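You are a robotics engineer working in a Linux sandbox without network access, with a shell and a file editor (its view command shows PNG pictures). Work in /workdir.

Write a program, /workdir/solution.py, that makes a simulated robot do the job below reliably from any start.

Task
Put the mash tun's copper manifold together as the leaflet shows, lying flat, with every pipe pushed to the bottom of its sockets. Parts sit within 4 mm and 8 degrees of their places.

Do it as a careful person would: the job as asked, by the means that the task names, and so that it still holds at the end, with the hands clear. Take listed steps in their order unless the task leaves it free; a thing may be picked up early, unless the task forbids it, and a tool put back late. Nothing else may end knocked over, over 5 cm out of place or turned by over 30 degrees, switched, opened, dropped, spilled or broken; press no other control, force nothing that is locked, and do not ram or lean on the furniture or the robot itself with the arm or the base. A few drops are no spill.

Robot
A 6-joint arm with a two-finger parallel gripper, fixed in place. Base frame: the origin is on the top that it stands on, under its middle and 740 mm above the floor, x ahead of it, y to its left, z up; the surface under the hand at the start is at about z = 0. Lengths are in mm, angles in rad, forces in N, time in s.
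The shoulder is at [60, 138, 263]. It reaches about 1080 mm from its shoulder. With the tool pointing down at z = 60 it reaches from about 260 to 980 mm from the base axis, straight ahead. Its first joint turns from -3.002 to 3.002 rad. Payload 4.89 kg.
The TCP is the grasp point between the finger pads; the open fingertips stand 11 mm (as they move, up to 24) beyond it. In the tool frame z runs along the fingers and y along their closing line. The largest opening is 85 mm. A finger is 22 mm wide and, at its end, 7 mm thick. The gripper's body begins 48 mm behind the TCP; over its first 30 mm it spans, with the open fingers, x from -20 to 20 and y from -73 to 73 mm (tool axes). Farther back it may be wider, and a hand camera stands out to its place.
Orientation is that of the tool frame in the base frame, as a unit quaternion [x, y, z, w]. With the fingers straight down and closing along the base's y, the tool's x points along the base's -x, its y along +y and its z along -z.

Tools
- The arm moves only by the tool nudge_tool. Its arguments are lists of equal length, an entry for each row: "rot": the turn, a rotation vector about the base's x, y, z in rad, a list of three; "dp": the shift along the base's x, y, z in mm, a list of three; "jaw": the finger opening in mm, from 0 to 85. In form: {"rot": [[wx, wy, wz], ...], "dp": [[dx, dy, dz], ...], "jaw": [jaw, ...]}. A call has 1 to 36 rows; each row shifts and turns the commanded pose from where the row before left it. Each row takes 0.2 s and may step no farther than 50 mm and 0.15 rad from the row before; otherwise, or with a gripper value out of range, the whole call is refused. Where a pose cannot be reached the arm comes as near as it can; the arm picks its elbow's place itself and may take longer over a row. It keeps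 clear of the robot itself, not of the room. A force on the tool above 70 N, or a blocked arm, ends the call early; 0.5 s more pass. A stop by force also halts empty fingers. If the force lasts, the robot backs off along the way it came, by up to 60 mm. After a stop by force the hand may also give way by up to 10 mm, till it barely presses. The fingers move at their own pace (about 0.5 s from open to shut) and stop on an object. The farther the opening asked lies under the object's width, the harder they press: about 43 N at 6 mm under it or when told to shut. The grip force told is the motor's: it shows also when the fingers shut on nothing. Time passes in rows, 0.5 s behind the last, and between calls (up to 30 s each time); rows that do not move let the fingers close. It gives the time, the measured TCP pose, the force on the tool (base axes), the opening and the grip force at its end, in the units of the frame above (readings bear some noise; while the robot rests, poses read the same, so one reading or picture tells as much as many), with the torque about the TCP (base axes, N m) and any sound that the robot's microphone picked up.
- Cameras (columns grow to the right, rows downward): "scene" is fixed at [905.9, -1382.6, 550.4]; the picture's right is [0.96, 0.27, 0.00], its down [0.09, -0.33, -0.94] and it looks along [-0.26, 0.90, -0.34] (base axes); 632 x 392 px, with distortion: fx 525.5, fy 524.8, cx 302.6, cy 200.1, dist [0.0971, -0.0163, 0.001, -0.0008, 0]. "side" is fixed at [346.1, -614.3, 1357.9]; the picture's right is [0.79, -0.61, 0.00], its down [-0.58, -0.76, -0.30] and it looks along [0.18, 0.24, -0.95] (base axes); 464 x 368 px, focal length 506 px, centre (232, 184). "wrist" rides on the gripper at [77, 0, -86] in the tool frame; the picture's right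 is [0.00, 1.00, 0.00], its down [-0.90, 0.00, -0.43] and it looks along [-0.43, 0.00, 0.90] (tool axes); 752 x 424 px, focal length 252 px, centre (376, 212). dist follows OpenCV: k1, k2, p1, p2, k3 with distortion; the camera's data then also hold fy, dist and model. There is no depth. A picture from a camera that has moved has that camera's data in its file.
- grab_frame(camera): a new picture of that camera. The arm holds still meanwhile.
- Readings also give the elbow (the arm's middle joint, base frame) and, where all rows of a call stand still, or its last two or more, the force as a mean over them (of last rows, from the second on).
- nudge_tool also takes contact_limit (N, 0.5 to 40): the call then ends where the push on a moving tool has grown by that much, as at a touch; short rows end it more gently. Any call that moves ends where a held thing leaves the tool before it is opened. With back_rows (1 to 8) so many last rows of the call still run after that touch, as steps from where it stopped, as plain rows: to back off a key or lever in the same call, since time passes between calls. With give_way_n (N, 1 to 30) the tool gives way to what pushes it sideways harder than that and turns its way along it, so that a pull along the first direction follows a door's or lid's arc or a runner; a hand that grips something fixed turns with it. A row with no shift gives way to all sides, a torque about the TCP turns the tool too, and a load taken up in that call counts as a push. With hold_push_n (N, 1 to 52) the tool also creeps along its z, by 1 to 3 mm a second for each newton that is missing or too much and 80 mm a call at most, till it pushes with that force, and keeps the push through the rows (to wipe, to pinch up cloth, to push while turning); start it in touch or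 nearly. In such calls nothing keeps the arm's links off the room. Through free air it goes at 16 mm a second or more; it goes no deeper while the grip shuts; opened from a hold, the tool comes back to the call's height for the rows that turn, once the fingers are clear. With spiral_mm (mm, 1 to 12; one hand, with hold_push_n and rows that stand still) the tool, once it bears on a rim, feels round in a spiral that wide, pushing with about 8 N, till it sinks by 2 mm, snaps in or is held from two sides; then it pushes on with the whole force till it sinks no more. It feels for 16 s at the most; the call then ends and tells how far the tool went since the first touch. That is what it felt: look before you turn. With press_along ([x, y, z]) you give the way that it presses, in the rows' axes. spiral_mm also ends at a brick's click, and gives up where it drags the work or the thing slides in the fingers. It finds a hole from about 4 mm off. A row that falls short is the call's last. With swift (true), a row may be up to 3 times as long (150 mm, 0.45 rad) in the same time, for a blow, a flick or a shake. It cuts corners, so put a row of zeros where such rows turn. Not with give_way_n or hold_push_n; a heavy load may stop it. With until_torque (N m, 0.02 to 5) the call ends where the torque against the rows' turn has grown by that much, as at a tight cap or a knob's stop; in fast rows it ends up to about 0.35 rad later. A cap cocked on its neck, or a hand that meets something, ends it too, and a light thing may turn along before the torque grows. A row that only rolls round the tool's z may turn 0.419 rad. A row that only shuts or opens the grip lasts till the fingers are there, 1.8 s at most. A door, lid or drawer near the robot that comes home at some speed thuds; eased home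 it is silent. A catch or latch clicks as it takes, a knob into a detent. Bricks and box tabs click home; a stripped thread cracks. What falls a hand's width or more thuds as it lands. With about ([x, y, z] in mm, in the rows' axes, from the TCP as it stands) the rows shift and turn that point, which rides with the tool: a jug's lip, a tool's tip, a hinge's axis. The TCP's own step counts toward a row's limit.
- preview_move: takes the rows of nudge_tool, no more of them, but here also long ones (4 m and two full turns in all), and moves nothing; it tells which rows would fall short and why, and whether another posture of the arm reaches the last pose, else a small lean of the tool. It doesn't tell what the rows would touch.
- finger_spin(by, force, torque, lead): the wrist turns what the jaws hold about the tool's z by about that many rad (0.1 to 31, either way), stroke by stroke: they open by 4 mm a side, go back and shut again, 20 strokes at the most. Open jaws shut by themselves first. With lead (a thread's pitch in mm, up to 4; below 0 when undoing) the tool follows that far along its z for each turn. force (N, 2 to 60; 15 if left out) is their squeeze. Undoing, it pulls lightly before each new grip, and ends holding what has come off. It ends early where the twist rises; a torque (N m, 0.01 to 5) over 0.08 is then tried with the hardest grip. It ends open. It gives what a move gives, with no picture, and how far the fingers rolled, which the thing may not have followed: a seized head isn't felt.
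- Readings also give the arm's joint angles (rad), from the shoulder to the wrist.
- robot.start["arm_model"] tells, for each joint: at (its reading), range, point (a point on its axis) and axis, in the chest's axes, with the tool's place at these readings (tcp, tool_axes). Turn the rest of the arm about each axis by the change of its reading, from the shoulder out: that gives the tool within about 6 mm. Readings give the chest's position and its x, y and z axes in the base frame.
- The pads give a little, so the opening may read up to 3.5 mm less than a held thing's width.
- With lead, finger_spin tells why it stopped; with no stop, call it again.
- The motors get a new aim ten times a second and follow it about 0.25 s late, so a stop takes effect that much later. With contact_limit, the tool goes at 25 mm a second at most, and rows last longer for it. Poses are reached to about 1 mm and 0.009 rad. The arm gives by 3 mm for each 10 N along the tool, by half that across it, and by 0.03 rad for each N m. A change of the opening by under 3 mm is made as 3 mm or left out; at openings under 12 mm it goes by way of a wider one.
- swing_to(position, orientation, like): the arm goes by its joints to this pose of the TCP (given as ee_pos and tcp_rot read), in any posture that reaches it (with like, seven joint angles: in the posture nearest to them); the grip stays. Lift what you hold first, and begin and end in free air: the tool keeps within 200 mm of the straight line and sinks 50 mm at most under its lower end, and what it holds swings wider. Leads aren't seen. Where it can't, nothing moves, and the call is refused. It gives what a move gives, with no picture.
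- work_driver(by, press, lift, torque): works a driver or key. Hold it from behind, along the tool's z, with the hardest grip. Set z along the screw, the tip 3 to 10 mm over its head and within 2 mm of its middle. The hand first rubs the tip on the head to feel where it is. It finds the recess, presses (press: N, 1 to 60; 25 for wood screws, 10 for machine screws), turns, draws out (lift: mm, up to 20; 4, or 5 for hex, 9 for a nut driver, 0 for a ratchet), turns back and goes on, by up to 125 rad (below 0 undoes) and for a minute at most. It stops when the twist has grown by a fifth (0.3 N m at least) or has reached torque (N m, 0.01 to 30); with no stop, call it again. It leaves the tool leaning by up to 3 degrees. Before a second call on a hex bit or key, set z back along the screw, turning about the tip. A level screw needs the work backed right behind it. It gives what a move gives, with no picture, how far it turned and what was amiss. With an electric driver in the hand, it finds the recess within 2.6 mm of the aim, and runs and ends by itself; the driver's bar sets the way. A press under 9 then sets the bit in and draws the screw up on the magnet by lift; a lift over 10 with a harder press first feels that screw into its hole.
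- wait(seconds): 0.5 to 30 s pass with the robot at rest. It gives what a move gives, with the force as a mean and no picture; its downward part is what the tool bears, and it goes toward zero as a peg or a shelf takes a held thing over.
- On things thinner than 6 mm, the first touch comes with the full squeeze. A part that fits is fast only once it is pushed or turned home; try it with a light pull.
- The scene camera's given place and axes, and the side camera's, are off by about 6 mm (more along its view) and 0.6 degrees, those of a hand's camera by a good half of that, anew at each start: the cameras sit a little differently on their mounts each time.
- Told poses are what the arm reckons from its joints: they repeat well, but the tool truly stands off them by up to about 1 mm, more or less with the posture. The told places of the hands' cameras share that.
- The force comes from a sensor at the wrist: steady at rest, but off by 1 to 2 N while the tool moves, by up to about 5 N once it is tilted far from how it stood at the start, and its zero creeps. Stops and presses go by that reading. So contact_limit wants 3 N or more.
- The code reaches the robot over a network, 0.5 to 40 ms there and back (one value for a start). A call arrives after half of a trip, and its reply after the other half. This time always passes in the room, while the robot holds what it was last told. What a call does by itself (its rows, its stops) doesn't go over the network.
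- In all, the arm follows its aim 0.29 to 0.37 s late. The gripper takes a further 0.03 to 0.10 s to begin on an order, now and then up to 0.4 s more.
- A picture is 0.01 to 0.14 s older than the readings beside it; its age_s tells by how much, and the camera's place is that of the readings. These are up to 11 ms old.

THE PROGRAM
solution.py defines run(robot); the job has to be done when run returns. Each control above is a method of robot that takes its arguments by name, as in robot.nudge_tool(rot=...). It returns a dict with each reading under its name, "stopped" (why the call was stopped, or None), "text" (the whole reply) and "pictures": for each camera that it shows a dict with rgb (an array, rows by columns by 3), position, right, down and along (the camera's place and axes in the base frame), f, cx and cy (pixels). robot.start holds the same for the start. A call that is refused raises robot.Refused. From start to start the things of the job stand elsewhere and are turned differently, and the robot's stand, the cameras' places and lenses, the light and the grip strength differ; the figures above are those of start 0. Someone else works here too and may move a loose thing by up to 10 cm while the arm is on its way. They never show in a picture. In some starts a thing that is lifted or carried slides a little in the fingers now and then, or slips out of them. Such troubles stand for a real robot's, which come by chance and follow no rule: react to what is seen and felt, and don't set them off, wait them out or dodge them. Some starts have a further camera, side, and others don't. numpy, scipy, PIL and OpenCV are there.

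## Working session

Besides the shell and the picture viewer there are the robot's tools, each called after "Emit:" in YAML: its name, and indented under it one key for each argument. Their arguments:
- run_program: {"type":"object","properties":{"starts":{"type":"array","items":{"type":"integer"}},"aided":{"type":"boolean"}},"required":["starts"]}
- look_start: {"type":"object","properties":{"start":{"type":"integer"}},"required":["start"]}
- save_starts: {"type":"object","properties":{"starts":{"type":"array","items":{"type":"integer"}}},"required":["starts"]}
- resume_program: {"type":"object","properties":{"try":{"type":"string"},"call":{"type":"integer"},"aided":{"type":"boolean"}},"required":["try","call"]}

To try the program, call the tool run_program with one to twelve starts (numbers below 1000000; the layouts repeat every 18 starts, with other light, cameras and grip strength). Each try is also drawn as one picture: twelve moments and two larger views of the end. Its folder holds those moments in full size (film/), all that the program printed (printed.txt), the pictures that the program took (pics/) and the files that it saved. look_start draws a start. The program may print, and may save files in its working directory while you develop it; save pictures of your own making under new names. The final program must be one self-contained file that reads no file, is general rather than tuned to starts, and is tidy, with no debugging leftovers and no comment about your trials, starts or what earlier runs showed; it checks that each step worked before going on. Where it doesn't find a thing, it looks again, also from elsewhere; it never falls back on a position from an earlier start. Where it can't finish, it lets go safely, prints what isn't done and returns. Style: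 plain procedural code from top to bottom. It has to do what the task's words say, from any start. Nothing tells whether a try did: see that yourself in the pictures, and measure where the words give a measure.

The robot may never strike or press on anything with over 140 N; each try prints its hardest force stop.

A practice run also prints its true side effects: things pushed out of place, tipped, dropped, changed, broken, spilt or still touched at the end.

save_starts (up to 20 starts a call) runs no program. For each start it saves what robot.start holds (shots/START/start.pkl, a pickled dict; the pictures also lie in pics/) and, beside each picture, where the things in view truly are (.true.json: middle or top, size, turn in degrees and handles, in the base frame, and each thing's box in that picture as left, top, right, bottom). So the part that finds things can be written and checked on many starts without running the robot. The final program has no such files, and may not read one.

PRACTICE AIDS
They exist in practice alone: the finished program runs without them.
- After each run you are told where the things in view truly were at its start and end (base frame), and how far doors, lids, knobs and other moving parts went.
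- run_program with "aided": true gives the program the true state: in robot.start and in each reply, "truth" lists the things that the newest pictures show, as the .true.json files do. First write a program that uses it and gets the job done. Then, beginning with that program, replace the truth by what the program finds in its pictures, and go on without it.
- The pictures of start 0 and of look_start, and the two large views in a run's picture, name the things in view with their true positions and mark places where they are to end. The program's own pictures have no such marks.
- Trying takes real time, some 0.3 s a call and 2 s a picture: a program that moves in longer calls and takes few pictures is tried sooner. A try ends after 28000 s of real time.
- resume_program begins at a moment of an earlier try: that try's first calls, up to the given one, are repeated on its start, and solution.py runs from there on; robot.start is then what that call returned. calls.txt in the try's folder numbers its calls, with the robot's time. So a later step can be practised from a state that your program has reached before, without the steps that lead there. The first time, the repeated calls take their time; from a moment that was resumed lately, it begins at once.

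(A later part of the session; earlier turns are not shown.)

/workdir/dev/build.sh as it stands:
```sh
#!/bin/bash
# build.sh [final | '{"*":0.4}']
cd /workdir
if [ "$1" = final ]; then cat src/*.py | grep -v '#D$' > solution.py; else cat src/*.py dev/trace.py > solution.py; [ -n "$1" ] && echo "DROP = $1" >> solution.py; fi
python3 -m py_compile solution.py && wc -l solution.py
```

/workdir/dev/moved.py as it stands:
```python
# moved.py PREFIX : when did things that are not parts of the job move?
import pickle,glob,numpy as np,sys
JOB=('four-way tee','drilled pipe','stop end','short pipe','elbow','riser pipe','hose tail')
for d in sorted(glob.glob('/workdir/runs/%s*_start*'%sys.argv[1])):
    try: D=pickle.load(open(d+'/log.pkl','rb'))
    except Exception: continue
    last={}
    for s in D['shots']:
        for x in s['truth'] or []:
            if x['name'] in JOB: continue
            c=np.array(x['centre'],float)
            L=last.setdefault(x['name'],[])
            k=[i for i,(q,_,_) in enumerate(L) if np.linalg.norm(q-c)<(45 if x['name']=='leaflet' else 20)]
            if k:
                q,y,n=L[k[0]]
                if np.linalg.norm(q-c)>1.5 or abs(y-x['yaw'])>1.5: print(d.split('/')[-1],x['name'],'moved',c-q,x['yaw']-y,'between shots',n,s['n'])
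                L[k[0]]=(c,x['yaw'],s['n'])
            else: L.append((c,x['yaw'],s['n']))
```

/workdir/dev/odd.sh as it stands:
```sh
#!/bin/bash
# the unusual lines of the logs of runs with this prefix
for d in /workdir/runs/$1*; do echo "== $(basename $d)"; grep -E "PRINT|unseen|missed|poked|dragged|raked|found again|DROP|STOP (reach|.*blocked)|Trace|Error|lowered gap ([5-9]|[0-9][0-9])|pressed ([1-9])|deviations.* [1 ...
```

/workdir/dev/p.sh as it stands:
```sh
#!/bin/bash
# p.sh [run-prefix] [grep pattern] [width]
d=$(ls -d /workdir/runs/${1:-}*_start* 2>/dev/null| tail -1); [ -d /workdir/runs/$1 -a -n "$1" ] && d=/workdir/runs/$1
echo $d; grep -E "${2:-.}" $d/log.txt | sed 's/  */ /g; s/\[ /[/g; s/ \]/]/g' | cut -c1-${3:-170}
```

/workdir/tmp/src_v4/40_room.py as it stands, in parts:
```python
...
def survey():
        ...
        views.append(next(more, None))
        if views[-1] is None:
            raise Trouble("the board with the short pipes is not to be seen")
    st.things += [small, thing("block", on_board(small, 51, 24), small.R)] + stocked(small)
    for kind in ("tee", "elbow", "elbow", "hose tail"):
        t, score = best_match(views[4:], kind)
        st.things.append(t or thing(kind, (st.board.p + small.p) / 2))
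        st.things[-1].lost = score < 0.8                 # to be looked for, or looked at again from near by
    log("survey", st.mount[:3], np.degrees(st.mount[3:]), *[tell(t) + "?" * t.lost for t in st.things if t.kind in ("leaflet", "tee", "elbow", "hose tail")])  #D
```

Emit:
run_program:
  starts: [36,44]
  aided: true

```text
start 36: the program ran to its end; ended at 227 s after 128 calls; force stops 0; side effects: none; picture: runs/029_start36/film.png
truly, at the start (base frame, mm): four-way tee middle [677.0, -368.0, 22.0], turned -180.0 degrees; drilled pipe middle [450.0, -37.0, 17.0], turned -45.0 degrees; stop end middle [364.0, -123.0, 19.0], turned -45.0 degrees; drilled pipe middle [485.0, -72.0, 17.0], turned -45.0 degrees; stop end middle [400.0, -159.0, 19.0], turned -45.0 degrees; drilled pipe middle [521.0, -108.0, 17.0], turned -45.0 degrees; stop end middle [435.0, -194.0, 19.0], turned -45.0 degrees; short pipe middle [781.0, -350.0, 17.0], turned 45.0 degrees; elbow middle [558.0, -347.0, 13.0], turned -70.0 degrees; short pipe middle [816.0, -315.0, 17.0], turned 45.0 degrees; elbow middle [711.0, -476.0, 13.0], turned 51.0 degrees; riser pipe middle [881.0, -380.0, 59.0], turned -45.0 degrees; hose tail middle [945.0, -312.0, 26.0], turned 83.0 degrees; grist tray middle [309.0, -9.0, 20.0], turned -45.0 degrees; leaflet middle [767.0, -59.0, 133.0], turned -43.0 degrees; fluted roller middle [344.0, 145.0, 23.0], turned -135.0 degrees
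truly, at the end (base frame, mm): four-way tee middle [677.0, -368.0, 22.0], turned -180.0 degrees; drilled pipe middle [450.0, -37.0, 17.0], turned -45.0 degrees; stop end middle [364.0, -123.0, 19.0], turned -45.0 degrees; drilled pipe middle [485.0, -72.0, 17.0], turned -45.0 degrees; stop end middle [400.0, -159.0, 19.0], turned -45.0 degrees; drilled pipe middle [521.0, -108.0, 17.0], turned -45.0 degrees; stop end middle [435.0, -194.0, 19.0], turned -45.0 degrees; short pipe middle [781.0, -350.0, 17.0], turned 45.0 degrees; elbow middle [558.0, -347.0, 13.0], turned -70.0 degrees; short pipe middle [816.0, -315.0, 17.0], turned 45.0 degrees; elbow middle [711.0, -476.0, 13.0], turned 51.0 degrees; riser pipe middle [881.0, -380.0, 59.0], turned -45.0 degrees; hose tail middle [945.0, -312.0, 26.0], turned 83.0 degrees; thumb nut middle [912.0, -573.0, 7.0], turned -45.0 degrees; impeller middle [877.0, -650.0, 14.0], turned -45.0 degrees; thumb nut middle [948.0, -608.0, 7.0], turned -45.0 degrees
Setback: can't multiply sequence by non-int of type 'numpy.bool'
Setback: can't multiply sequence by non-int of type 'numpy.bool'
Setback: can't multiply sequence by non-int of type 'numpy.bool'
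Setback: can't multiply sequence by non-int of type 'numpy.bool'
Setback: can't multiply sequence by non-int of type 'numpy.bool'
Setback: can't multiply sequence by non-int of type 'numpy.bool'
Setback: can't multiply sequence by non-int of type 'numpy.bool'
Setback: can't multiply sequence by non-int of type 'numpy.bool'
Not done. Not fitted: tee, short pipe, short pipe, elbow, elbow, drilled pipe, drilled pipe, drilled pipe, stop end, stop end, stop end, riser, hose tail - out of place: none

start 44: the program ran to its end; ended at 225 s after 128 calls; force stops 0; side effects: none; picture: runs/029_start44/film.png
truly, at the start (base frame, mm): four-way tee middle [500.0, -123.0, 22.0], turned -166.0 degrees; drilled pipe middle [415.0, 69.0, 17.0], turned -45.0 degrees; stop end middle [329.0, -17.0, 19.0], turned -45.0 degrees; drilled pipe middle [450.0, 34.0, 17.0], turned -45.0 degrees; stop end middle [364.0, -53.0, 19.0], turned -45.0 degrees; drilled pipe middle [485.0, -1.0, 17.0], turned -45.0 degrees; stop end middle [400.0, -88.0, 19.0], turned -45.0 degrees; short pipe middle [746.0, -244.0, 17.0], turned 45.0 degrees; elbow middle [658.0, -155.0, 13.0], turned -18.0 degrees; short pipe middle [781.0, -209.0, 17.0], turned 45.0 degrees; elbow middle [580.0, -185.0, 13.0], turned -122.0 degrees; riser pipe middle [846.0, -274.0, 59.0], turned -45.0 degrees; hose tail middle [736.0, -310.0, 26.0], turned 117.0 degrees; leaflet middle [769.0, 21.0, 133.0], turned -46.0 degrees
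truly, at the end (base frame, mm): four-way tee middle [500.0, -123.0, 22.0], turned -166.0 degrees; drilled pipe middle [415.0, 69.0, 17.0], turned -45.0 degrees; stop end middle [329.0, -17.0, 19.0], turned -45.0 degrees; drilled pipe middle [450.0, 34.0, 17.0], turned -45.0 degrees; stop end middle [364.0, -53.0, 19.0], turned -45.0 degrees; drilled pipe middle [485.0, -1.0, 17.0], turned -45.0 degrees; stop end middle [400.0, -88.0, 19.0], turned -45.0 degrees; short pipe middle [746.0, -244.0, 17.0], turned 45.0 degrees; elbow middle [658.0, -155.0, 13.0], turned -18.0 degrees; short pipe middle [781.0, -209.0, 17.0], turned 45.0 degrees; elbow middle [580.0, -185.0, 13.0], turned -122.0 degrees; riser pipe middle [846.0, -274.0, 59.0], turned -45.0 degrees; hose tail middle [736.0, -310.0, 26.0], turned 117.0 degrees; thumb nut middle [877.0, -467.0, 7.0], turned -45.0 degrees; impeller middle [842.0, -544.0, 14.0], turned -45.0 degrees; thumb nut middle [912.0, -502.0, 7.0], turned -45.0 degrees
Setback: can't multiply sequence by non-int of type 'numpy.bool'
Setback: can't multiply sequence by non-int of type 'numpy.bool'
Setback: can't multiply sequence by non-int of type 'numpy.bool'
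Setback: can't multiply sequence by non-int of type 'numpy.bool'
Setback: can't multiply sequence by non-int of type 'numpy.bool'
Setback: can't multiply sequence by non-int of type 'numpy.bool'
Setback: can't multiply sequence by non-int of type 'numpy.bool'
Setback: can't multiply sequence by non-int of type 'numpy.bool'
Not done. Not fitted: tee, short pipe, short pipe, elbow, elbow, drilled pipe, drilled pipe, drilled pipe, stop end, stop end, stop end, riser, hose tail - out of place: none
```

```bash
cd /workdir; grep -A8 Traceback runs/029_start36/log.txt | head -12; sed -i 's/"?" \* t.lost/"?" * bool(t.lost)/' src/40_room.py; dev/build.sh; cat dev/torture.py >> solution.py; python3 -m py_compile solution.py
```

```text
 20.9 #15/6 Traceback (most recent call last):
  File "solution.py", line 1672, in run
    survey()
    ~~~~~~^^
  File "solution.py", line 821, in survey
    log("survey", st.mount[:3], np.degrees(st.mount[3:]), *[tell(t) + "?" * t.lost for t in st.things if t.kind in ("leaflet", "tee", "elbow", "hose tail")])  #D
                                                                      ~~~~^~~~~~~~
TypeError: can't multiply sequence by non-int of type 'numpy.bool'

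--
 49.6 #31/13 Traceback (most recent call last):
  File "solution.py", line 1672, in run
1763 solution.py
```

Emit:
run_program:
  starts: [36,44]
  aided: true

```text
start 36: the program ran to its end; ended at 394 s after 223 calls; force stops 0; side effects: none; picture: runs/030_start36/film.png
truly, at the start (base frame, mm): four-way tee middle [677.0, -368.0, 22.0], turned -180.0 degrees; drilled pipe middle [450.0, -37.0, 17.0], turned -45.0 degrees; stop end middle [364.0, -123.0, 19.0], turned -45.0 degrees; drilled pipe middle [485.0, -72.0, 17.0], turned -45.0 degrees; stop end middle [400.0, -159.0, 19.0], turned -45.0 degrees; drilled pipe middle [521.0, -108.0, 17.0], turned -45.0 degrees; stop end middle [435.0, -194.0, 19.0], turned -45.0 degrees; short pipe middle [781.0, -350.0, 17.0], turned 45.0 degrees; elbow middle [558.0, -347.0, 13.0], turned -70.0 degrees; short pipe middle [816.0, -315.0, 17.0], turned 45.0 degrees; elbow middle [711.0, -476.0, 13.0], turned 51.0 degrees; riser pipe middle [881.0, -380.0, 59.0], turned -45.0 degrees; hose tail middle [945.0, -312.0, 26.0], turned 83.0 degrees; grist tray middle [309.0, -9.0, 20.0], turned -45.0 degrees; leaflet middle [767.0, -59.0, 133.0], turned -43.0 degrees; fluted roller middle [344.0, 145.0, 23.0], turned -135.0 degrees
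truly, at the end (base frame, mm): four-way tee middle [677.0, -368.0, 22.0], turned -180.0 degrees; drilled pipe middle [424.0, -481.0, 11.0], turned -94.0 degrees; stop end middle [355.0, -345.0, 13.0], turned 91.0 degrees; drilled pipe middle [485.0, -72.0, 17.0], turned -45.0 degrees; stop end middle [400.0, -159.0, 19.0], turned -45.0 degrees; drilled pipe middle [521.0, -108.0, 17.0], turned -45.0 degrees; stop end middle [435.0, -194.0, 19.0], turned -45.0 degrees; short pipe middle [461.0, -385.0, 11.0], turned 95.0 degrees; elbow middle [558.0, -480.0, 13.0], turned -175.0 degrees; short pipe middle [816.0, -315.0, 17.0], turned 45.0 degrees; elbow middle [711.0, -476.0, 13.0], turned 51.0 degrees; riser pipe middle [601.0, -593.0, 53.0], turned -111.0 degrees; hose tail middle [532.0, -593.0, 12.0], turned 84.0 degrees; thumb nut middle [912.0, -573.0, 7.0], turned -45.0 degrees; thumb nut middle [948.0, -608.0, 7.0], turned -45.0 degrees; scorched impeller middle [990.0, -537.0, 14.0], turned -45.0 degrees
Not done. Not fitted: tee, short pipe, short pipe, elbow, elbow, drilled pipe, drilled pipe, drilled pipe, stop end, stop end, stop end, riser, hose tail - out of place: none

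start 44: the program ran to its end; ended at 377 s after 222 calls; force stops 0; side effects: none; picture: runs/030_start44/film.png
truly, at the start (base frame, mm): four-way tee middle [500.0, -123.0, 22.0], turned -166.0 degrees; drilled pipe middle [415.0, 69.0, 17.0], turned -45.0 degrees; stop end middle [329.0, -17.0, 19.0], turned -45.0 degrees; drilled pipe middle [450.0, 34.0, 17.0], turned -45.0 degrees; stop end middle [364.0, -53.0, 19.0], turned -45.0 degrees; drilled pipe middle [485.0, -1.0, 17.0], turned -45.0 degrees; stop end middle [400.0, -88.0, 19.0], turned -45.0 degrees; short pipe middle [746.0, -244.0, 17.0], turned 45.0 degrees; elbow middle [658.0, -155.0, 13.0], turned -18.0 degrees; short pipe middle [781.0, -209.0, 17.0], turned 45.0 degrees; elbow middle [580.0, -185.0, 13.0], turned -122.0 degrees; riser pipe middle [846.0, -274.0, 59.0], turned -45.0 degrees; hose tail middle [736.0, -310.0, 26.0], turned 117.0 degrees; leaflet middle [769.0, 21.0, 133.0], turned -46.0 degrees
truly, at the end (base frame, mm): four-way tee middle [500.0, -123.0, 22.0], turned -166.0 degrees; drilled pipe middle [426.0, -418.0, 11.0], turned -90.0 degrees; stop end middle [320.0, -300.0, 14.0], turned 91.0 degrees; drilled pipe middle [450.0, 34.0, 17.0], turned -45.0 degrees; stop end middle [364.0, -53.0, 19.0], turned -45.0 degrees; drilled pipe middle [485.0, -1.0, 17.0], turned -45.0 degrees; stop end middle [400.0, -88.0, 19.0], turned -45.0 degrees; short pipe middle [428.0, -280.0, 11.0], turned 102.0 degrees; elbow middle [662.0, -168.0, 13.0], turned -42.0 degrees; short pipe middle [781.0, -209.0, 17.0], turned 45.0 degrees; elbow middle [523.0, -373.0, 13.0], turned -172.0 degrees; riser pipe middle [531.0, -522.0, 53.0], turned -108.0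 degrees; hose tail middle [637.0, -487.0, 26.0], turned 37.0 degrees; thumb nut middle [877.0, -467.0, 7.0], turned -45.0 degrees; thumb nut middle [912.0, -502.0, 7.0], turned -45.0 degrees
Not done. Not fitted: tee, short pipe, short pipe, elbow, elbow, drilled pipe, drilled pipe, drilled pipe, stop end, stop end, stop end, riser, hose tail - out of place: none
```

```bash
cd /workdir; for s in 36 44; do dev/p.sh 030_start$s "STAGED.*true|FREED|dragged|on top|missed|found again|PRINT|stroke" 150; done; python3 dev/moved.py 030
```

```text
/workdir/runs/030_start36
 61.9 #37/11 found again short[263.7 105.9 11.]-178.8 pitch 0 up 1.00 score 0.96 true[263.2 105.1 11.] y91 t90
 61.9 #37/11 STAGED short[263.7 105.9 11.]-178.8 true[263.2 105.1 11.] y91 t90
 84.8 #49/13 FREED short[199.8 -235.5 11.]-129.7 true[203.2 -237.9 11.] y140 t90
122.3 #71/18 found again elbow[253.9 84.3 13.]168.6 pitch 0 up 1.00 score 0.94 true[253.6 83. 13.] y168 t0
122.3 #71/18 STAGED elbow[253.9 84.3 13.]168.6 true[253.6 83. 13.] y168 t0
142.8 #83/20 FREED elbow[350.4 -235.4 13.]-130.7 true[351. -235.5 13.] y-130 t0
178.8 #105/25 found again stop [279.3 90.3 13.6]-1.6 pitch 4 up 1.00 score 0.85 true[278.1 90.2 13.] y-90 t90
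178.8 #105/25 STAGED stop [279.3 90.3 13.6]-1.6 true[278.1 90.2 13.] y-90 t90
199.3 #117/27 FREED stop [100.6 -285.3 13.]-134.4 true[100. -284.6 13.] y136 t90
246.9 #142/32 found again drill[233.3 101.2 11.]-179.9 pitch 0 up 1.00 score 0.98 true[232.8 100.1 11.] y-90 t90
246.9 #142/32 STAGED drill[233.3 101.2 11.]-179.9 true[232.8 100.1 11.] y-90 t90
265.6 #146/32 on top [-0.5 0.7 -0.5] [-0.4 1.3 2.8]
268.3 #147/32 dragged drill[233.3 101.2 11.]-179.9 [-0.5 -0.9 0.] lean 46 [2. 0.7 3.7]
280.0 #154/35 found again drill[223. 91.3 11.]-179.9 pitch 0 up 1.00 score 0.95 true[222.2 90.9 11.] y90 t90
301.3 #166/37 FREED drill[250. -335.2 11.]-139.0 true[245. -331.9 11.] y-49 t90
329.4 #183/41 found again hose [301.3 -21.1 12.1]167.2 pitch 12 up 0.98 score 0.91 true[300.7 -21.5 12.] y75 t102
329.4 #183/41 STAGED hose [301.3 -21.1 12.1]167.2 true[300.7 -21.5 12.] y75 t102
350.5 #195/43 FREED hose [400.2 -335.2 12.1]-138.2 true[400.5 -334.7 12.] y129 t102
374.3 #211/47 found again riser[189.4 -30.3 53.7]-168.8 pitch -90 up -0.00 score 0.86 true[189. -30. 53.] y-41 t0
374.3 #211/47 STAGED riser[189.4 -30.3 53.7]-168.8 true[189. -30. 53.] y-41 t0
393.9 #223/49 FREED riser[450.1 -285.6 52.5]20.2 true[449.3 -285.9 53.] y-66 t0
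393.9 #223/49 PRINT Not done. Not fitted: tee, short pipe, short pipe, elbow, elbow, drilled pipe, drilled pipe, drilled pipe, stop end, stop end, sto
/workdir/runs/030_start44
 63.4 #37/11 found again short[176. 112.7 11.]179.7 pitch 0 up 1.00 score 0.92 true[177.7 110.6 11.] y90 t90
 63.4 #37/11 STAGED short[176. 112.7 11.]179.7 true[177.7 110.6 11.] y90 t90
 86.1 #49/13 FREED short[200.8 -235.1 11.]-122.6 true[206.3 -238.8 11.] y147 t90
123.0 #71/18 found again elbow[190.7 85.9 13.]-115.3 pitch 0 up 1.00 score 0.92 true[192.4 84.2 13.] y-115 t0
123.0 #71/18 STAGED elbow[190.7 85.9 13.]-115.3 true[192.4 84.2 13.] y-115 t0
141.8 #83/20 FREED elbow[349.8 -234.7 13.]-125.5 true[351.1 -235.8 13.] y-127 t0
175.4 #105/25 found again stop [159.1 67.9 13.]-2.2 pitch 0 up 1.00 score 0.86 true[159.8 66.1 14.] y-92 t90
175.4 #105/25 STAGED stop [159.1 67.9 13.]-2.2 true[159.8 66.1 14.] y-92 t90
196.0 #117/27 FREED stop [150.7 -335.1 13.]-134.3 true[143.9 -329.1 14.] y136 t90
233.6 #139/32 found again drill[250. 108.2 11.]-179.9 pitch 0 up 1.00 score 0.96 true[251.9 106.8 11.] y90 t90
233.6 #139/32 STAGED drill[250. 108.2 11.]-179.9 true[251.9 106.8 11.] y90 t90
252.8 #143/32 on top [0.6 0.6 -0.5] [-0.6 -0.4 3.3]
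255.5 #144/32 dragged drill[250. 108.2 11.]-179.9 [-0.5 -0.9 0.] lean 46 [1.8 -0.2 5.4]
267.4 #151/35 found again drill[243.3 93.7 11.]-179.9 pitch 0 up 1.00 score 0.95 true[245.5 92. 11.] y-90 t90
292.5 #165/38 FREED drill[300. -334.7 11.]-134.5 true[302.2 -338.1 11.] y-45 t90
314.9 #182/42 found again hose [230.3 -6.6 28.1]91.1 pitch -89 up 0.01 score 0.79 true[231.8 -7.6 26.] y117 t0
314.9 #182/42 STAGED hose [230.3 -6.6 28.1]91.1 true[231.8 -7.6 26.] y117 t0
332.7 #194/44 FREED hose [500.1 -235.1 26.]7.6 true[500.5 -238.2 26.] y82 t0
357.6 #210/48 found again riser[275.6 -29.6 53.6]62.1 pitch -90 up 0.00 score 0.80 true[276.9 -31.8 53.] y-39 t0
357.6 #210/48 STAGED riser[275.6 -29.6 53.6]62.1 true[276.9 -31.8 53.] y-39 t0
376.6 #222/50 FREED riser[450.1 -334.9 52.5]20.6 true[450. -337.8 53.] y-63 t0
376.6 #222/50 PRINT Not done. Not fitted: tee, short pipe, short pipe, elbow, elbow, drilled pipe, drilled pipe, drilled pipe, stop end, stop end, sto
```

```bash
cd /workdir; dev/build.sh
```

```text
1763 solution.py
```

Emit:
run_program:
  starts: [44,47,49,52,53,37,38,41,43,54]
  aided: true

```text
start 44: the program ran to its end; ended at 505 s after 361 calls; force stops 0; side effects: none; picture: runs/031_start44/film.png
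truly, at the start (base frame, mm): four-way tee middle [500.0, -123.0, 22.0], turned -166.0 degrees; drilled pipe middle [415.0, 69.0, 17.0], turned -45.0 degrees; stop end middle [329.0, -17.0, 19.0], turned -45.0 degrees; drilled pipe middle [450.0, 34.0, 17.0], turned -45.0 degrees; stop end middle [364.0, -53.0, 19.0], turned -45.0 degrees; drilled pipe middle [485.0, -1.0, 17.0], turned -45.0 degrees; stop end middle [400.0, -88.0, 19.0], turned -45.0 degrees; short pipe middle [746.0, -244.0, 17.0], turned 45.0 degrees; elbow middle [658.0, -155.0, 13.0], turned -18.0 degrees; short pipe middle [781.0, -209.0, 17.0], turned 45.0 degrees; elbow middle [580.0, -185.0, 13.0], turned -122.0 degrees; riser pipe middle [846.0, -274.0, 59.0], turned -45.0 degrees; hose tail middle [736.0, -310.0, 26.0], turned 117.0 degrees; leaflet middle [769.0, 21.0, 133.0], turned -46.0 degrees
truly, at the end (base frame, mm): four-way tee middle [486.0, -65.0, 22.0], turned 45.0 degrees; drilled pipe middle [605.0, -64.0, 13.0], turned 45.0 degrees; stop end middle [656.0, -115.0, 13.0], turned 45.0 degrees; drilled pipe middle [485.0, -184.0, 13.0], turned 45.0 degrees; stop end middle [536.0, -235.0, 13.0], turned 45.0 degrees; drilled pipe middle [545.0, -124.0, 13.0], turned 45.0 degrees; stop end middle [597.0, -174.0, 13.0], turned 45.0 degrees; short pipe middle [450.0, -89.0, 13.0], turned 135.0 degrees; elbow middle [540.0, -10.0, 13.0], turned -44.0 degrees; short pipe middle [510.0, -29.0, 13.0], turned -45.0 degrees; elbow middle [432.0, -119.0, 13.0], turned 45.0 degrees; riser pipe middle [480.0, -59.0, 78.0], turned -90.0 degrees; hose tail middle [480.0, -59.0, 138.0], turned 117.0 degrees; leaflet middle [769.0, 21.0, 133.0], turned -46.0 degrees; grist tray middle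 [274.0, 97.0, 20.0], turned -45.0 degrees
Setback: the tee slipped out of the fingers
The manifold is together.

start 47: the program ran to its end; ended at 501 s after 367 calls; force stops 0; side effects: none; picture: runs/031_start47/film.png
truly, at the start (base frame, mm): four-way tee middle [440.0, -220.0, 22.0], turned -49.0 degrees; drilled pipe middle [450.0, 34.0, 17.0], turned -45.0 degrees; stop end middle [364.0, -53.0, 19.0], turned -45.0 degrees; drilled pipe middle [485.0, -2.0, 17.0], turned -45.0 degrees; stop end middle [400.0, -88.0, 19.0], turned -45.0 degrees; drilled pipe middle [521.0, -37.0, 17.0], turned -45.0 degrees; stop end middle [435.0, -124.0, 19.0], turned -45.0 degrees; short pipe middle [781.0, -280.0, 17.0], turned 45.0 degrees; elbow middle [761.0, -429.0, 13.0], turned 92.0 degrees; short pipe middle [816.0, -244.0, 17.0], turned 45.0 degrees; elbow middle [915.0, -359.0, 13.0], turned 14.0 degrees; riser pipe middle [881.0, -310.0, 59.0], turned -45.0 degrees; hose tail middle [553.0, -295.0, 26.0], turned -177.0 degrees; leaflet middle [811.0, -39.0, 133.0], turned -47.0 degrees
truly, at the end (base frame, mm): four-way tee middle [526.0, -96.0, 22.0], turned 45.0 degrees; drilled pipe middle [645.0, -95.0, 13.0], turned 45.0 degrees; stop end middle [696.0, -146.0, 13.0], turned 45.0 degrees; drilled pipe middle [524.0, -215.0, 13.0], turned 45.0 degrees; stop end middle [576.0, -266.0, 13.0], turned 46.0 degrees; drilled pipe middle [585.0, -155.0, 13.0], turned 45.0 degrees; stop end middle [636.0, -206.0, 13.0], turned 45.0 degrees; short pipe middle [490.0, -120.0, 13.0], turned 136.0 degrees; elbow middle [471.0, -150.0, 13.0], turned 45.0 degrees; short pipe middle [550.0, -60.0, 13.0], turned -44.0 degrees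; elbow middle [580.0, -42.0, 13.0], turned -44.0 degrees; riser pipe middle [520.0, -90.0, 78.0], turned -93.0 degrees; hose tail middle [519.0, -90.0, 138.0], turned 21.0 degrees; leaflet middle [811.0, -39.0, 133.0], turned -47.0 degrees; grist tray middle [309.0, 62.0, 20.0], turned -45.0 degrees
Setback: the hose tail slipped out of the fingers
The manifold is together.

start 49: the program ran to its end; ended at 426 s after 318 calls; force stops 1, the hardest at 70 N; side effects: none; picture: runs/031_start49/film.png
truly, at the start (base frame, mm): four-way tee middle [640.0, -287.0, 22.0], turned -44.0 degrees; drilled pipe middle [485.0, -72.0, 17.0], turned -45.0 degrees; stop end middle [400.0, -159.0, 19.0], turned -45.0 degrees; drilled pipe middle [521.0, -108.0, 17.0], turned -45.0 degrees; stop end middle [435.0, -194.0, 19.0], turned -45.0 degrees; drilled pipe middle [556.0, -143.0, 17.0], turned -45.0 degrees; stop end middle [470.0, -230.0, 19.0], turned -45.0 degrees; short pipe middle [816.0, -386.0, 17.0], turned 45.0 degrees; elbow middle [647.0, -467.0, 13.0], turned -107.0 degrees; short pipe middle [852.0, -350.0, 17.0], turned 45.0 degrees; elbow middle [690.0, -235.0, 13.0], turned 121.0 degrees; riser pipe middle [916.0, -416.0, 59.0], turned -45.0 degrees; hose tail middle [979.0, -405.0, 26.0], turned -102.0 degrees; fluted roller middle [379.0, 110.0, 23.0], turned -135.0 degrees; grist tray middle [345.0, -44.0, 20.0], turned -45.0 degrees; crank middle [277.0, 27.0, 11.0], turned 45.0 degrees
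truly, at the end (base frame, mm): four-way tee middle [561.0, -202.0, 22.0], turned 45.0 degrees; drilled pipe middle [680.0, -201.0, 13.0], turned 45.0 degrees; stop end middle [731.0, -252.0, 13.0], turned 45.0 degrees; drilled pipe middle [560.0, -321.0, 13.0], turned 45.0 degrees; stop end middle [612.0, -372.0, 13.0], turned 45.0 degrees; drilled pipe middle [620.0, -261.0, 13.0], turned 45.0 degrees; stop end middle [671.0, -312.0, 13.0], turned 45.0 degrees; short pipe middle [525.0, -226.0, 13.0], turned -45.0 degrees; elbow middle [615.0, -148.0, 13.0], turned -44.0 degrees; short pipe middle [585.0, -166.0, 13.0], turned -45.0 degrees; elbow middle [507.0, -256.0, 13.0], turned 44.0 degrees; riser pipe middle [555.0, -196.0, 78.0], turned -90.0 degrees; hose tail middle [555.0, -196.0, 138.0], turned 161.0 degrees; leaflet middle [834.0, -124.0, 133.0], turned -48.0 degrees; grist tray middle [345.0, -44.0, 20.0], turned -45.0 degrees
The manifold is together.

start 52: the program ran to its end; ended at 556 s after 398 calls; force stops 0; side effects: none; picture: runs/031_start52/film.png
truly, at the start (base frame, mm): four-way tee middle [574.0, -237.0, 22.0], turned -131.0 degrees; drilled pipe middle [485.0, -72.0, 17.0], turned -45.0 degrees; stop end middle [400.0, -159.0, 19.0], turned -45.0 degrees; drilled pipe middle [521.0, -108.0, 17.0], turned -45.0 degrees; stop end middle [435.0, -194.0, 19.0], turned -45.0 degrees; drilled pipe middle [556.0, -143.0, 17.0], turned -45.0 degrees; stop end middle [470.0, -230.0, 19.0], turned -45.0 degrees; short pipe middle [816.0, -386.0, 17.0], turned 45.0 degrees; elbow middle [641.0, -345.0, 13.0], turned -38.0 degrees; short pipe middle [852.0, -350.0, 17.0], turned 45.0 degrees; elbow middle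 [961.0, -466.0, 13.0], turned -108.0 degrees; riser pipe middle [916.0, -416.0, 59.0], turned -45.0 degrees; hose tail middle [643.0, -205.0, 26.0], turned -11.0 degrees; grist tray middle [345.0, -44.0, 20.0], turned -45.0 degrees
truly, at the end (base frame, mm): four-way tee middle [552.0, -211.0, 22.0], turned 45.0 degrees; drilled pipe middle [672.0, -210.0, 13.0], turned 45.0 degrees; stop end middle [723.0, -261.0, 13.0], turned 45.0 degrees; drilled pipe middle [552.0, -329.0, 13.0], turned 45.0 degrees; stop end middle [603.0, -380.0, 13.0], turned 45.0 degrees; drilled pipe middle [611.0, -270.0, 13.0], turned 45.0 degrees; stop end middle [662.0, -321.0, 13.0], turned 45.0 degrees; short pipe middle [516.0, -235.0, 13.0], turned -45.0 degrees; elbow middle [498.0, -265.0, 13.0], turned 45.0 degrees; short pipe middle [576.0, -175.0, 13.0], turned 135.0 degrees; elbow middle [606.0, -157.0, 13.0], turned -44.0 degrees; riser pipe middle [546.0, -205.0, 78.0], turned 30.0 degrees; hose tail middle [546.0, -205.0, 138.0], turned -85.0 degrees; leaflet middle [872.0, -147.0, 133.0], turned -39.0 degrees; grist tray middle [345.0, -44.0, 20.0], turned -45.0 degrees
The manifold is together.

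start 53: the program ran to its end; ended at 532 s after 369 calls; force stops 0; side effects: none; picture: runs/031_start53/film.png
truly, at the start (base frame, mm): four-way tee middle [774.0, -201.0, 22.0], turned -9.0 degrees; drilled pipe middle [485.0, -1.0, 17.0], turned -45.0 degrees; stop end middle [400.0, -88.0, 19.0], turned -45.0 degrees; drilled pipe middle [521.0, -37.0, 17.0], turned -45.0 degrees; stop end middle [435.0, -123.0, 19.0], turned -45.0 degrees; drilled pipe middle [556.0, -72.0, 17.0], turned -45.0 degrees; stop end middle [470.0, -159.0, 19.0], turned -45.0 degrees; short pipe middle [816.0, -315.0, 17.0], turned 45.0 degrees; elbow middle [996.0, -250.0, 13.0], turned 63.0 degrees; short pipe middle [852.0, -280.0, 17.0], turned 45.0 degrees; elbow middle [539.0, -380.0, 13.0], turned 7.0 degrees; riser pipe middle [916.0, -345.0, 59.0], turned -45.0 degrees; hose tail middle [720.0, -320.0, 26.0], turned 155.0 degrees
truly, at the end (base frame, mm): four-way tee middle [561.0, -131.0, 22.0], turned 45.0 degrees; drilled pipe middle [680.0, -130.0, 13.0], turned 45.0 degrees; stop end middle [731.0, -182.0, 13.0], turned 45.0 degrees; drilled pipe middle [560.0, -250.0, 13.0], turned 45.0 degrees; stop end middle [612.0, -301.0, 13.0], turned 45.0 degrees; drilled pipe middle [620.0, -190.0, 13.0], turned 45.0 degrees; stop end middle [672.0, -241.0, 13.0], turned 45.0 degrees; short pipe middle [526.0, -155.0, 13.0], turned 135.0 degrees; elbow middle [615.0, -77.0, 13.0], turned -44.0 degrees; short pipe middle [585.0, -95.0, 13.0], turned 135.0 degrees; elbow middle [507.0, -185.0, 13.0], turned 44.0 degrees; riser pipe middle [556.0, -125.0, 78.0], turned 15.0 degrees; hose tail middle [556.0, -125.0, 138.0], turned 140.0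 degrees; leaflet middle [836.0, -45.0, 133.0], turned -44.0 degrees; grist tray middle [345.0, 27.0, 20.0], turned -45.0 degrees
The manifold is together.

start 37: the program ran to its end; ended at 642 s after 466 calls; force stops 0; side effects: none; picture: runs/031_start37/film.png
truly, at the start (base frame, mm): four-way tee middle [607.0, -222.0, 22.0], turned 142.0 degrees; drilled pipe middle [521.0, -37.0, 17.0], turned -45.0 degrees; stop end middle [435.0, -123.0, 19.0], turned -45.0 degrees; drilled pipe middle [556.0, -72.0, 17.0], turned -45.0 degrees; stop end middle [470.0, -159.0, 19.0], turned -45.0 degrees; drilled pipe middle [591.0, -108.0, 17.0], turned -45.0 degrees; stop end middle [506.0, -194.0, 19.0], turned -45.0 degrees; short pipe middle [852.0, -350.0, 17.0], turned 45.0 degrees; elbow middle [1059.0, -273.0, 13.0], turned -26.0 degrees; short pipe middle [887.0, -315.0, 17.0], turned 45.0 degrees; elbow middle [898.0, -528.0, 13.0], turned -150.0 degrees; riser pipe middle [952.0, -380.0, 59.0], turned -45.0 degrees; hose tail middle [606.0, -359.0, 26.0], turned -10.0 degrees; grist tray middle [380.0, -9.0, 20.0], turned -45.0 degrees; leaflet middle [879.0, -77.0, 133.0], turned -43.0 degrees; fluted roller middle [415.0, 145.0, 23.0], turned -135.0 degrees
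truly, at the end (base frame, mm): four-way tee middle [603.0, -161.0, 22.0], turned 45.0 degrees; drilled pipe middle [722.0, -159.0, 13.0], turned -136.0 degrees; stop end middle [773.0, -211.0, 13.0], turned 45.0 degrees; drilled pipe middle [601.0, -279.0, 13.0], turned 45.0 degrees; stop end middle [652.0, -331.0, 13.0], turned 45.0 degrees; drilled pipe middle [662.0, -220.0, 13.0], turned 45.0 degrees; stop end middle [713.0, -271.0, 13.0], turned 45.0 degrees; short pipe middle [567.0, -184.0, 13.0], turned -46.0 degrees; elbow middle [549.0, -214.0, 13.0], turned 44.0 degrees; short pipe middle [627.0, -124.0, 13.0], turned 137.0 degrees; elbow middle [657.0, -106.0, 13.0], turned -44.0 degrees; riser pipe middle [598.0, -155.0, 78.0], turned 150.0 degrees; hose tail middle [598.0, -155.0, 138.0], turned -115.0 degrees; leaflet middle [879.0, -77.0, 133.0], turned -43.0 degrees; grist tray middle [380.0, -9.0, 20.0], turned -45.0 degrees
The manifold is together.

start 38: the program ran to its end; ended at 482 s after 351 calls; force stops 0; side effects: none; picture: runs/031_start38/film.png
truly, at the start (base frame, mm): four-way tee middle [669.0, -424.0, 22.0], turned 45.0 degrees; drilled pipe middle [415.0, 69.0, 17.0], turned -45.0 degrees; stop end middle [329.0, -17.0, 19.0], turned -45.0 degrees; drilled pipe middle [450.0, 34.0, 17.0], turned -45.0 degrees; stop end middle [364.0, -53.0, 19.0], turned -45.0 degrees; drilled pipe middle [485.0, -1.0, 17.0], turned -45.0 degrees; stop end middle [400.0, -88.0, 19.0], turned -45.0 degrees; short pipe middle [746.0, -244.0, 17.0], turned 45.0 degrees; elbow middle [533.0, -70.0, 13.0], turned 109.0 degrees; short pipe middle [781.0, -209.0, 17.0], turned 45.0 degrees; elbow middle [635.0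, -211.0, 13.0], turned 129.0 degrees; riser pipe middle [846.0, -274.0, 59.0], turned -45.0 degrees; hose tail middle [846.0, -374.0, 26.0], turned -113.0 degrees; grist tray middle [274.0, 97.0, 20.0], turned -45.0 degrees; leaflet middle [722.0, 56.0, 133.0], turned -47.0 degrees; fluted roller middle [309.0, 251.0, 23.0], turned -135.0 degrees
truly, at the end (base frame, mm): four-way tee middle [490.0, -61.0, 22.0], turned 45.0 degrees; drilled pipe middle [609.0, -60.0, 13.0], turned -136.0 degrees; stop end middle [660.0, -112.0, 13.0], turned -135.0 degrees; drilled pipe middle [489.0, -180.0, 13.0], turned 45.0 degrees; stop end middle [540.0, -231.0, 13.0], turned 45.0 degrees; drilled pipe middle [549.0, -120.0, 13.0], turned 45.0 degrees; stop end middle [600.0, -171.0, 13.0], turned 45.0 degrees; short pipe middle [454.0, -85.0, 13.0], turned 135.0 degrees; elbow middle [544.0, -6.0, 13.0], turned -45.0 degrees; short pipe middle [514.0, -25.0, 13.0], turned 135.0 degrees; elbow middle [436.0, -115.0, 13.0], turned 44.0 degrees; riser pipe middle [484.0, -55.0, 78.0], turned -90.0 degrees; hose tail middle [484.0, -55.0, 138.0], turned -142.0 degrees; leaflet middle [722.0, 56.0, 133.0], turned -47.0 degrees; grist tray middle [274.0, 97.0, 20.0], turned -45.0 degrees
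The manifold is together.

start 41: the program ran to its end; ended at 583 s after 415 calls; force stops 0; side effects: none; picture: runs/031_start41/film.png
truly, at the start (base frame, mm): four-way tee middle [470.0, -362.0, 22.0], turned -50.0 degrees; drilled pipe middle [485.0, -1.0, 17.0], turned -45.0 degrees; stop end middle [400.0, -88.0, 19.0], turned -45.0 degrees; drilled pipe middle [521.0, -37.0, 17.0], turned -45.0 degrees; stop end middle [435.0, -123.0, 19.0], turned -45.0 degrees; drilled pipe middle [556.0, -72.0, 17.0], turned -45.0 degrees; stop end middle [470.0, -159.0, 19.0], turned -45.0 degrees; short pipe middle [816.0, -315.0, 17.0], turned 45.0 degrees; elbow middle [960.0, -393.0, 13.0], turned 41.0 degrees; short pipe middle [852.0, -280.0, 17.0], turned 45.0 degrees; elbow middle [549.0, -205.0, 13.0], turned 46.0 degrees; riser pipe middle [916.0, -345.0, 59.0], turned -45.0 degrees; hose tail middle [671.0, -356.0, 26.0], turned 158.0 degrees; fluted roller middle [379.0, 180.0, 23.0], turned -135.0 degrees; grist tray middle [345.0, 27.0, 20.0], turned -45.0 degrees; leaflet middle [839.0, -41.0, 133.0], turned -44.0 degrees
truly, at the end (base frame, mm): four-way tee middle [565.0, -127.0, 22.0], turned 45.0 degrees; drilled pipe middle [684.0, -126.0, 13.0], turned 45.0 degrees; stop end middle [736.0, -177.0, 13.0], turned 45.0 degrees; drilled pipe middle [564.0, -247.0, 13.0], turned -135.0 degrees; stop end middle [614.0, -298.0, 13.0], turned 45.0 degrees; drilled pipe middle [624.0, -186.0, 13.0], turned 45.0 degrees; stop end middle [676.0, -237.0, 13.0], turned 45.0 degrees; short pipe middle [529.0, -151.0, 13.0], turned -45.0 degrees; elbow middle [619.0, -73.0, 13.0], turned -45.0 degrees; short pipe middle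 [589.0, -91.0, 13.0], turned -45.0 degrees; elbow middle [511.0, -181.0, 13.0], turned 44.0 degrees; riser pipe middle [559.0, -121.0, 78.0], turned -1.0 degrees; hose tail middle [559.0, -120.0, 138.0], turned 142.0 degrees; leaflet middle [839.0, -41.0, 133.0], turned -44.0 degrees; grist tray middle [345.0, 27.0, 20.0], turned -45.0 degrees
Setback: the short pipe slipped out of the fingers
Setback: the riser slipped out of the fingers
The manifold is together.

start 43: the program ran to its end; ended at 475 s after 334 calls; force stops 0; side effects: none; picture: runs/031_start43/film.png
truly, at the start (base frame, mm): four-way tee middle [429.0, -241.0, 22.0], turned -146.0 degrees; drilled pipe middle [521.0, -37.0, 17.0], turned -45.0 degrees; stop end middle [435.0, -124.0, 19.0], turned -45.0 degrees; drilled pipe middle [556.0, -72.0, 17.0], turned -45.0 degrees; stop end middle [470.0, -159.0, 19.0], turned -45.0 degrees; drilled pipe middle [591.0, -108.0, 17.0], turned -45.0 degrees; stop end middle [506.0, -194.0, 19.0], turned -45.0 degrees; short pipe middle [852.0, -351.0, 17.0], turned 45.0 degrees; elbow middle [984.0, -488.0, 13.0], turned -84.0 degrees; short pipe middle [887.0, -315.0, 17.0], turned 45.0 degrees; elbow middle [745.0, -259.0, 13.0], turned -60.0 degrees; riser pipe middle [952.0, -380.0, 59.0], turned -45.0 degrees; hose tail middle [811.0, -507.0, 26.0], turned -78.0 degrees
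truly, at the end (base frame, mm): four-way tee middle [598.0, -166.0, 22.0], turned 45.0 degrees; drilled pipe middle [717.0, -164.0, 13.0], turned 45.0 degrees; stop end middle [768.0, -216.0, 13.0], turned 45.0 degrees; drilled pipe middle [596.0, -285.0, 13.0], turned 44.0 degrees; stop end middle [646.0, -337.0, 13.0], turned 44.0 degrees; drilled pipe middle [657.0, -225.0, 13.0], turned 45.0 degrees; stop end middle [707.0, -276.0, 13.0], turned 45.0 degrees; short pipe middle [562.0, -189.0, 13.0], turned -45.0 degrees; elbow middle [652.0, -111.0, 13.0], turned -45.0 degrees; short pipe middle [622.0, -130.0, 13.0], turned 135.0 degrees; elbow middle [543.0, -220.0, 13.0], turned 44.0 degrees; riser pipe middle [592.0, -159.0, 78.0], turned -90.0 degrees; hose tail middle [592.0, -160.0, 138.0], turned -109.0 degrees; leaflet middle [802.0, -42.0, 133.0], turned -45.0 degrees; grist tray middle [380.0, -9.0, 20.0], turned -45.0 degrees
The manifold is together.

start 54: the program ran to its end; ended at 504 s after 360 calls; force stops 0; side effects: none; picture: runs/031_start54/film.png
truly, at the start (base frame, mm): four-way tee middle [677.0, -368.0, 22.0], turned -180.0 degrees; drilled pipe middle [450.0, -37.0, 17.0], turned -45.0 degrees; stop end middle [364.0, -123.0, 19.0], turned -45.0 degrees; drilled pipe middle [485.0, -72.0, 17.0], turned -45.0 degrees; stop end middle [400.0, -159.0, 19.0], turned -45.0 degrees; drilled pipe middle [521.0, -108.0, 17.0], turned -45.0 degrees; stop end middle [435.0, -194.0, 19.0], turned -45.0 degrees; short pipe middle [781.0, -350.0, 17.0], turned 45.0 degrees; elbow middle [558.0, -347.0, 13.0], turned -70.0 degrees; short pipe middle [816.0, -315.0, 17.0], turned 45.0 degrees; elbow middle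 [711.0, -476.0, 13.0], turned 51.0 degrees; riser pipe middle [881.0, -380.0, 59.0], turned -45.0 degrees; hose tail middle [945.0, -312.0, 26.0], turned 83.0 degrees; grist tray middle [309.0, -9.0, 20.0], turned -45.0 degrees; leaflet middle [767.0, -59.0, 133.0], turned -43.0 degrees; fluted roller middle [344.0, 145.0, 23.0], turned -135.0 degrees
truly, at the end (base frame, mm): four-way tee middle [526.0, -167.0, 22.0], turned 45.0 degrees; drilled pipe middle [645.0, -165.0, 13.0], turned 45.0 degrees; stop end middle [696.0, -217.0, 13.0], turned 45.0 degrees; drilled pipe middle [524.0, -286.0, 13.0], turned -135.0 degrees; stop end middle [575.0, -337.0, 13.0], turned 45.0 degrees; drilled pipe middle [585.0, -225.0, 13.0], turned 45.0 degrees; stop end middle [637.0, -276.0, 13.0], turned 45.0 degrees; short pipe middle [490.0, -190.0, 13.0], turned 135.0 degrees; elbow middle [472.0, -220.0, 13.0], turned 44.0 degrees; short pipe middle [550.0, -131.0, 13.0], turned -45.0 degrees; elbow middle [580.0, -112.0, 13.0], turned -44.0 degrees; riser pipe middle [520.0, -161.0, 78.0], turned -90.0 degrees; hose tail middle [520.0, -161.0, 138.0], turned 10.0 degrees; leaflet middle [767.0, -59.0, 133.0], turned -43.0 degrees; grist tray middle [309.0, -9.0, 20.0], turned -45.0 degrees
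The manifold is together.
```

```bash
cd /workdir; python3 dev/score.py 031; python3 dev/moved.py 031; dev/odd.sh 031 140; grep -n "STOP" runs/031_start49/log.txt | grep -v touch | head; grep -nE "force|70" runs/031_start49/trace.txt | grep -iE "above|force on" | cut -c1-260
```

```text
031_start37 L1 642s worst 1.8 drilled pipe (-0.8, 1.6, -0.5) tee yaw 45.0 {'stroke': 3, 'poked': 1} retries 3 0 0
031_start38 L2 482s worst 1.8 elbow (-0.7, 1.6, -0.5) tee yaw 45.0 {} retries 0 0 0
031_start41 L5 583s worst 2.3 stop end (0.1, -2.3, -0.5) tee yaw 45.0 {'SLIP': 2, 'Setback': 2} retries 1 0 0
031_start43 L7 475s worst 3.1 stop end (-0.6, -3.0, -0.5) tee yaw 45.0 {} retries 0 0 0
031_start44 L8 505s worst 1.8 elbow (-0.7, 1.6, -0.5) tee yaw 45.0 {'SLIP': 1, 'Setback': 1} retries 1 0 0
031_start47 L11 501s worst 1.8 drilled pipe (-0.8, -1.6, -0.5) tee yaw 45.0 {'SLIP': 1, 'Setback': 1} retries 0 0 0
031_start49 L13 426s worst 1.0 elbow (-0.0, 0.9, -0.5) tee yaw 45.0 {} retries 0 0 0
031_start52 L16 556s worst 1.8 stop end (0.8, 1.6, -0.5) tee yaw 45.0 {} retries 2 0 0
031_start53 L17 532s worst 1.2 stop end (0.8, 0.7, -0.5) tee yaw 45.0 {'stroke': 1, 'dragged': 1} retries 0 0 0
031_start54 L0 504s worst 1.8 drilled pipe (-0.8, 1.6, -0.5) tee yaw 45.0 {'missed': 1} retries 1 0 0
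== 031_start37
161.6 #130/30 raked elbow[488.3 159.1 13.]19.7 0.88 true[488.5 158.6 13.] y19 t0
170.2 #135/31 raked elbow[515.2 139.5 13.]28.4 0.88 true[515.9 140.6 13.] y28 t0
187.1 #147/35 found again elbow[515.2 139. 13.]29.1 pitch 0 up 1.00 score 0.88 true[515.2 138.8 13.] y28 t0
212.6 #162/39 raked elbow[490.8 132.4 13.]48.1 0.91 true[491.2 134.7 13.] y49 t0
230.9 #174/43 found again elbow[490.8 131.1 13.]50.1 pitch 0 up 1.00 score 0.87 true[490.8 130.2 13.] y49 t0
572.0 #420/88 deviations [-0.1 -0. 0.] [-0.2 -0.5 0.] [-0. 1.2 0.] [0.5 -0.3 0.] [0.4 -1.4 0.] [0.5 3.3 0.] 1
580.1 #423/88 poked stop [250.4 55.4 13.]-179.8 [0. -3.3 0.] [-0.1 0.9 -0.1] true[251.7 55.7 13.] y90 t90
== 031_start38
388.5 #283/57 see stop [200.3 -235.3 13.]-123.0 unseen true[180.5 -222.3 14.] y-34 t90 lean 0 cost -2.5
393.8 #289/60 found again stop [180.2 -222.2 13.]-123.1 pitch 0 up 1.00 score 0.88 true[180.5 -222.3 14.] y-34 t90
== 031_start41
 88.0 #50/12 !! short pipe slipped 
 97.7 #58/15 found again short[375.2 -37.1 11.]-140.7 pitch 0 up 1.00 score 0.94 true[375.3 -37.7 11.] y-51 t90
105.3 #65/19 found again tee[91.5 -37. 13.]89.6 pitch 0 up 1.00 score 0.91 true[92.4 -37.4 13.5] y90 t0
221.2 #157/38 !! riser slipped 
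237.8 #171/44 found again riser[395.1 -243.2 11.]-40.9 pitch 0 up 1.00 score 0.94 true[395.5 -243.5 11.] y49 t90
== 031_start43
== 031_start44
 38.2 #22/7 !! tee slipped 
 45.7 #30/10 found again tee[158.1 -74.4 13.]-126.5 pitch 0 up 1.00 score 0.87 true[159.2 -76.2 13.5] y-126 t0
== 031_start47
457.3 #331/65 !! hose tail slipped 
474.2 #347/72 found again hose [323.1 -215.7 26.]44.9 pitch -90 up 0.00 score 0.82 true[322.9 -215.8 26.] y142 t0
== 031_start49
== 031_start52
== 031_start53
161.7 #111/26 raked elbow[483.9 126.3 13.]139.0 0.91 true[477.7 126.7 13.] y139 t0
182.2 #123/30 found again elbow[484.1 126.1 13.]138.5 pitch 0 up 1.00 score 0.90 true[483.7 125.5 13.] y139 t0
196.6 #128/30 dragged elbow[484.1 126.1 13.]138.5 [0.9 -0.5 0.] lean 17 [-1.9 -0.1 4.9]
206.5 #135/33 examined elbow[676. 47.8 18.]-55.0 0.42 elbow[664.4 27.8 17.3]4.8
210.3 #139/35 found again elbow[506.4 114.3 13.]139.7 pitch 0 up 1.00 score 0.90 true[505.2 112.7 13.] y140 t0
== 031_start54
129.1 #96/23 missed 0.84 33.50
132.6 #100/24 see elbow[241.2 -131.3 13.]-24.6 unseen true[300.4 -172.3 13.] y-49 t0 lean 0 cost 0.6
140.9 #106/27 found again elbow[305.1 -171.9 13.]-49.0 pitch 0 up 1.00 score 0.92 true[305.5 -171.6 13.] y-49 t0
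4: 40.6 #25/8 STOP stopped in row 1: the force on the tool chang
9: 62.5 #39/11 STOP stopped in row 1: the force on the tool chang
31:147.3 #111/26 STOP stopped in row 1: the force on the tool chang
60:265.6 #204/45 STOP stopped in row 1: the force on the tool passe
62:274.8 #209/46 STOP stopped in row 1: the force on the tool chang
86:390.2 #295/60 STOP stopped in row 1: the force on the tool chang
91:414.5 #309/62 STOP stopped in row 1: the force on the tool chang
25:25 40.6 1 dp [  0.    0.  -10.5] -> [ 94.  -38.7  52.8] h120 l1 F [ 0.1 -0.1  1. ] jaw 17/26.1 g21 {'contact_limit': 4} stopped in row 1: the force on the tool changed by as much as was asked; the commanded pose now lies on the row's line, as far along as t
39:39 62.5 1 dp [ 0.   0.  -7.5] -> [ 104.2 -118.8   30.7] h-90 l1 F [-0.4 -0.6  0.3] jaw 13/21.4 g20 {'contact_limit': 4} stopped in row 1: the force on the tool changed by as much as was asked; the commanded pose now lies on the row's line, as far along as t
111:111 147.3 1 dp [ 0.   0.  -7.5] -> [112.9  79.3  26. ] h90 l2 F [ 0.6 -0.6  1. ] jaw 34/42.9 g20 {'contact_limit': 4} stopped in row 1: the force on the tool changed by as much as was asked; the commanded pose now lies on the row's line, as far along as th
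204:204 265.6 1 dp [0. 0. 0.] -> [  49.5 -121.7   34.3] h0 l0 F [0.5 0.1 1. ] jaw 11/20.5 g22  stopped in row 1: the force on the tool passed its limit at 70 N (the readings are from after the stop); the commanded pose is now the measured one 
209:209 274.8 1 dp [  0.    0.  -10.5] -> [ 200.9 -237.2   28.5] h140 l0 F [ 0.2 -0.4  0.4] jaw 11/20.5 g23 {'contact_limit': 4} stopped in row 1: the force on the tool changed by as much as was asked; the commanded pose now lies on the row's line, as far alon
295:295 390.2 1 dp [  0.   0. -17.] -> [ 82.6 -34.7 127.2] h-40 l16 F [ 0.1 -0.8  0.8] jaw 13/22.1 g24 {'contact_limit': 6} stopped in row 1: the force on the tool changed by as much as was asked; the commanded pose now lies on the row's line, as far along as 
309:309 414.5 1 dp [  0.   0. -17.] -> [ 83.8 -32.5 143.2] h-65 l22 F [-0.6 -1.   0.4] jaw 17/26.1 g22 {'contact_limit': 6} stopped in row 1: the force on the tool changed by as much as was asked; the commanded pose now lies on the row's line, as far along as 
```

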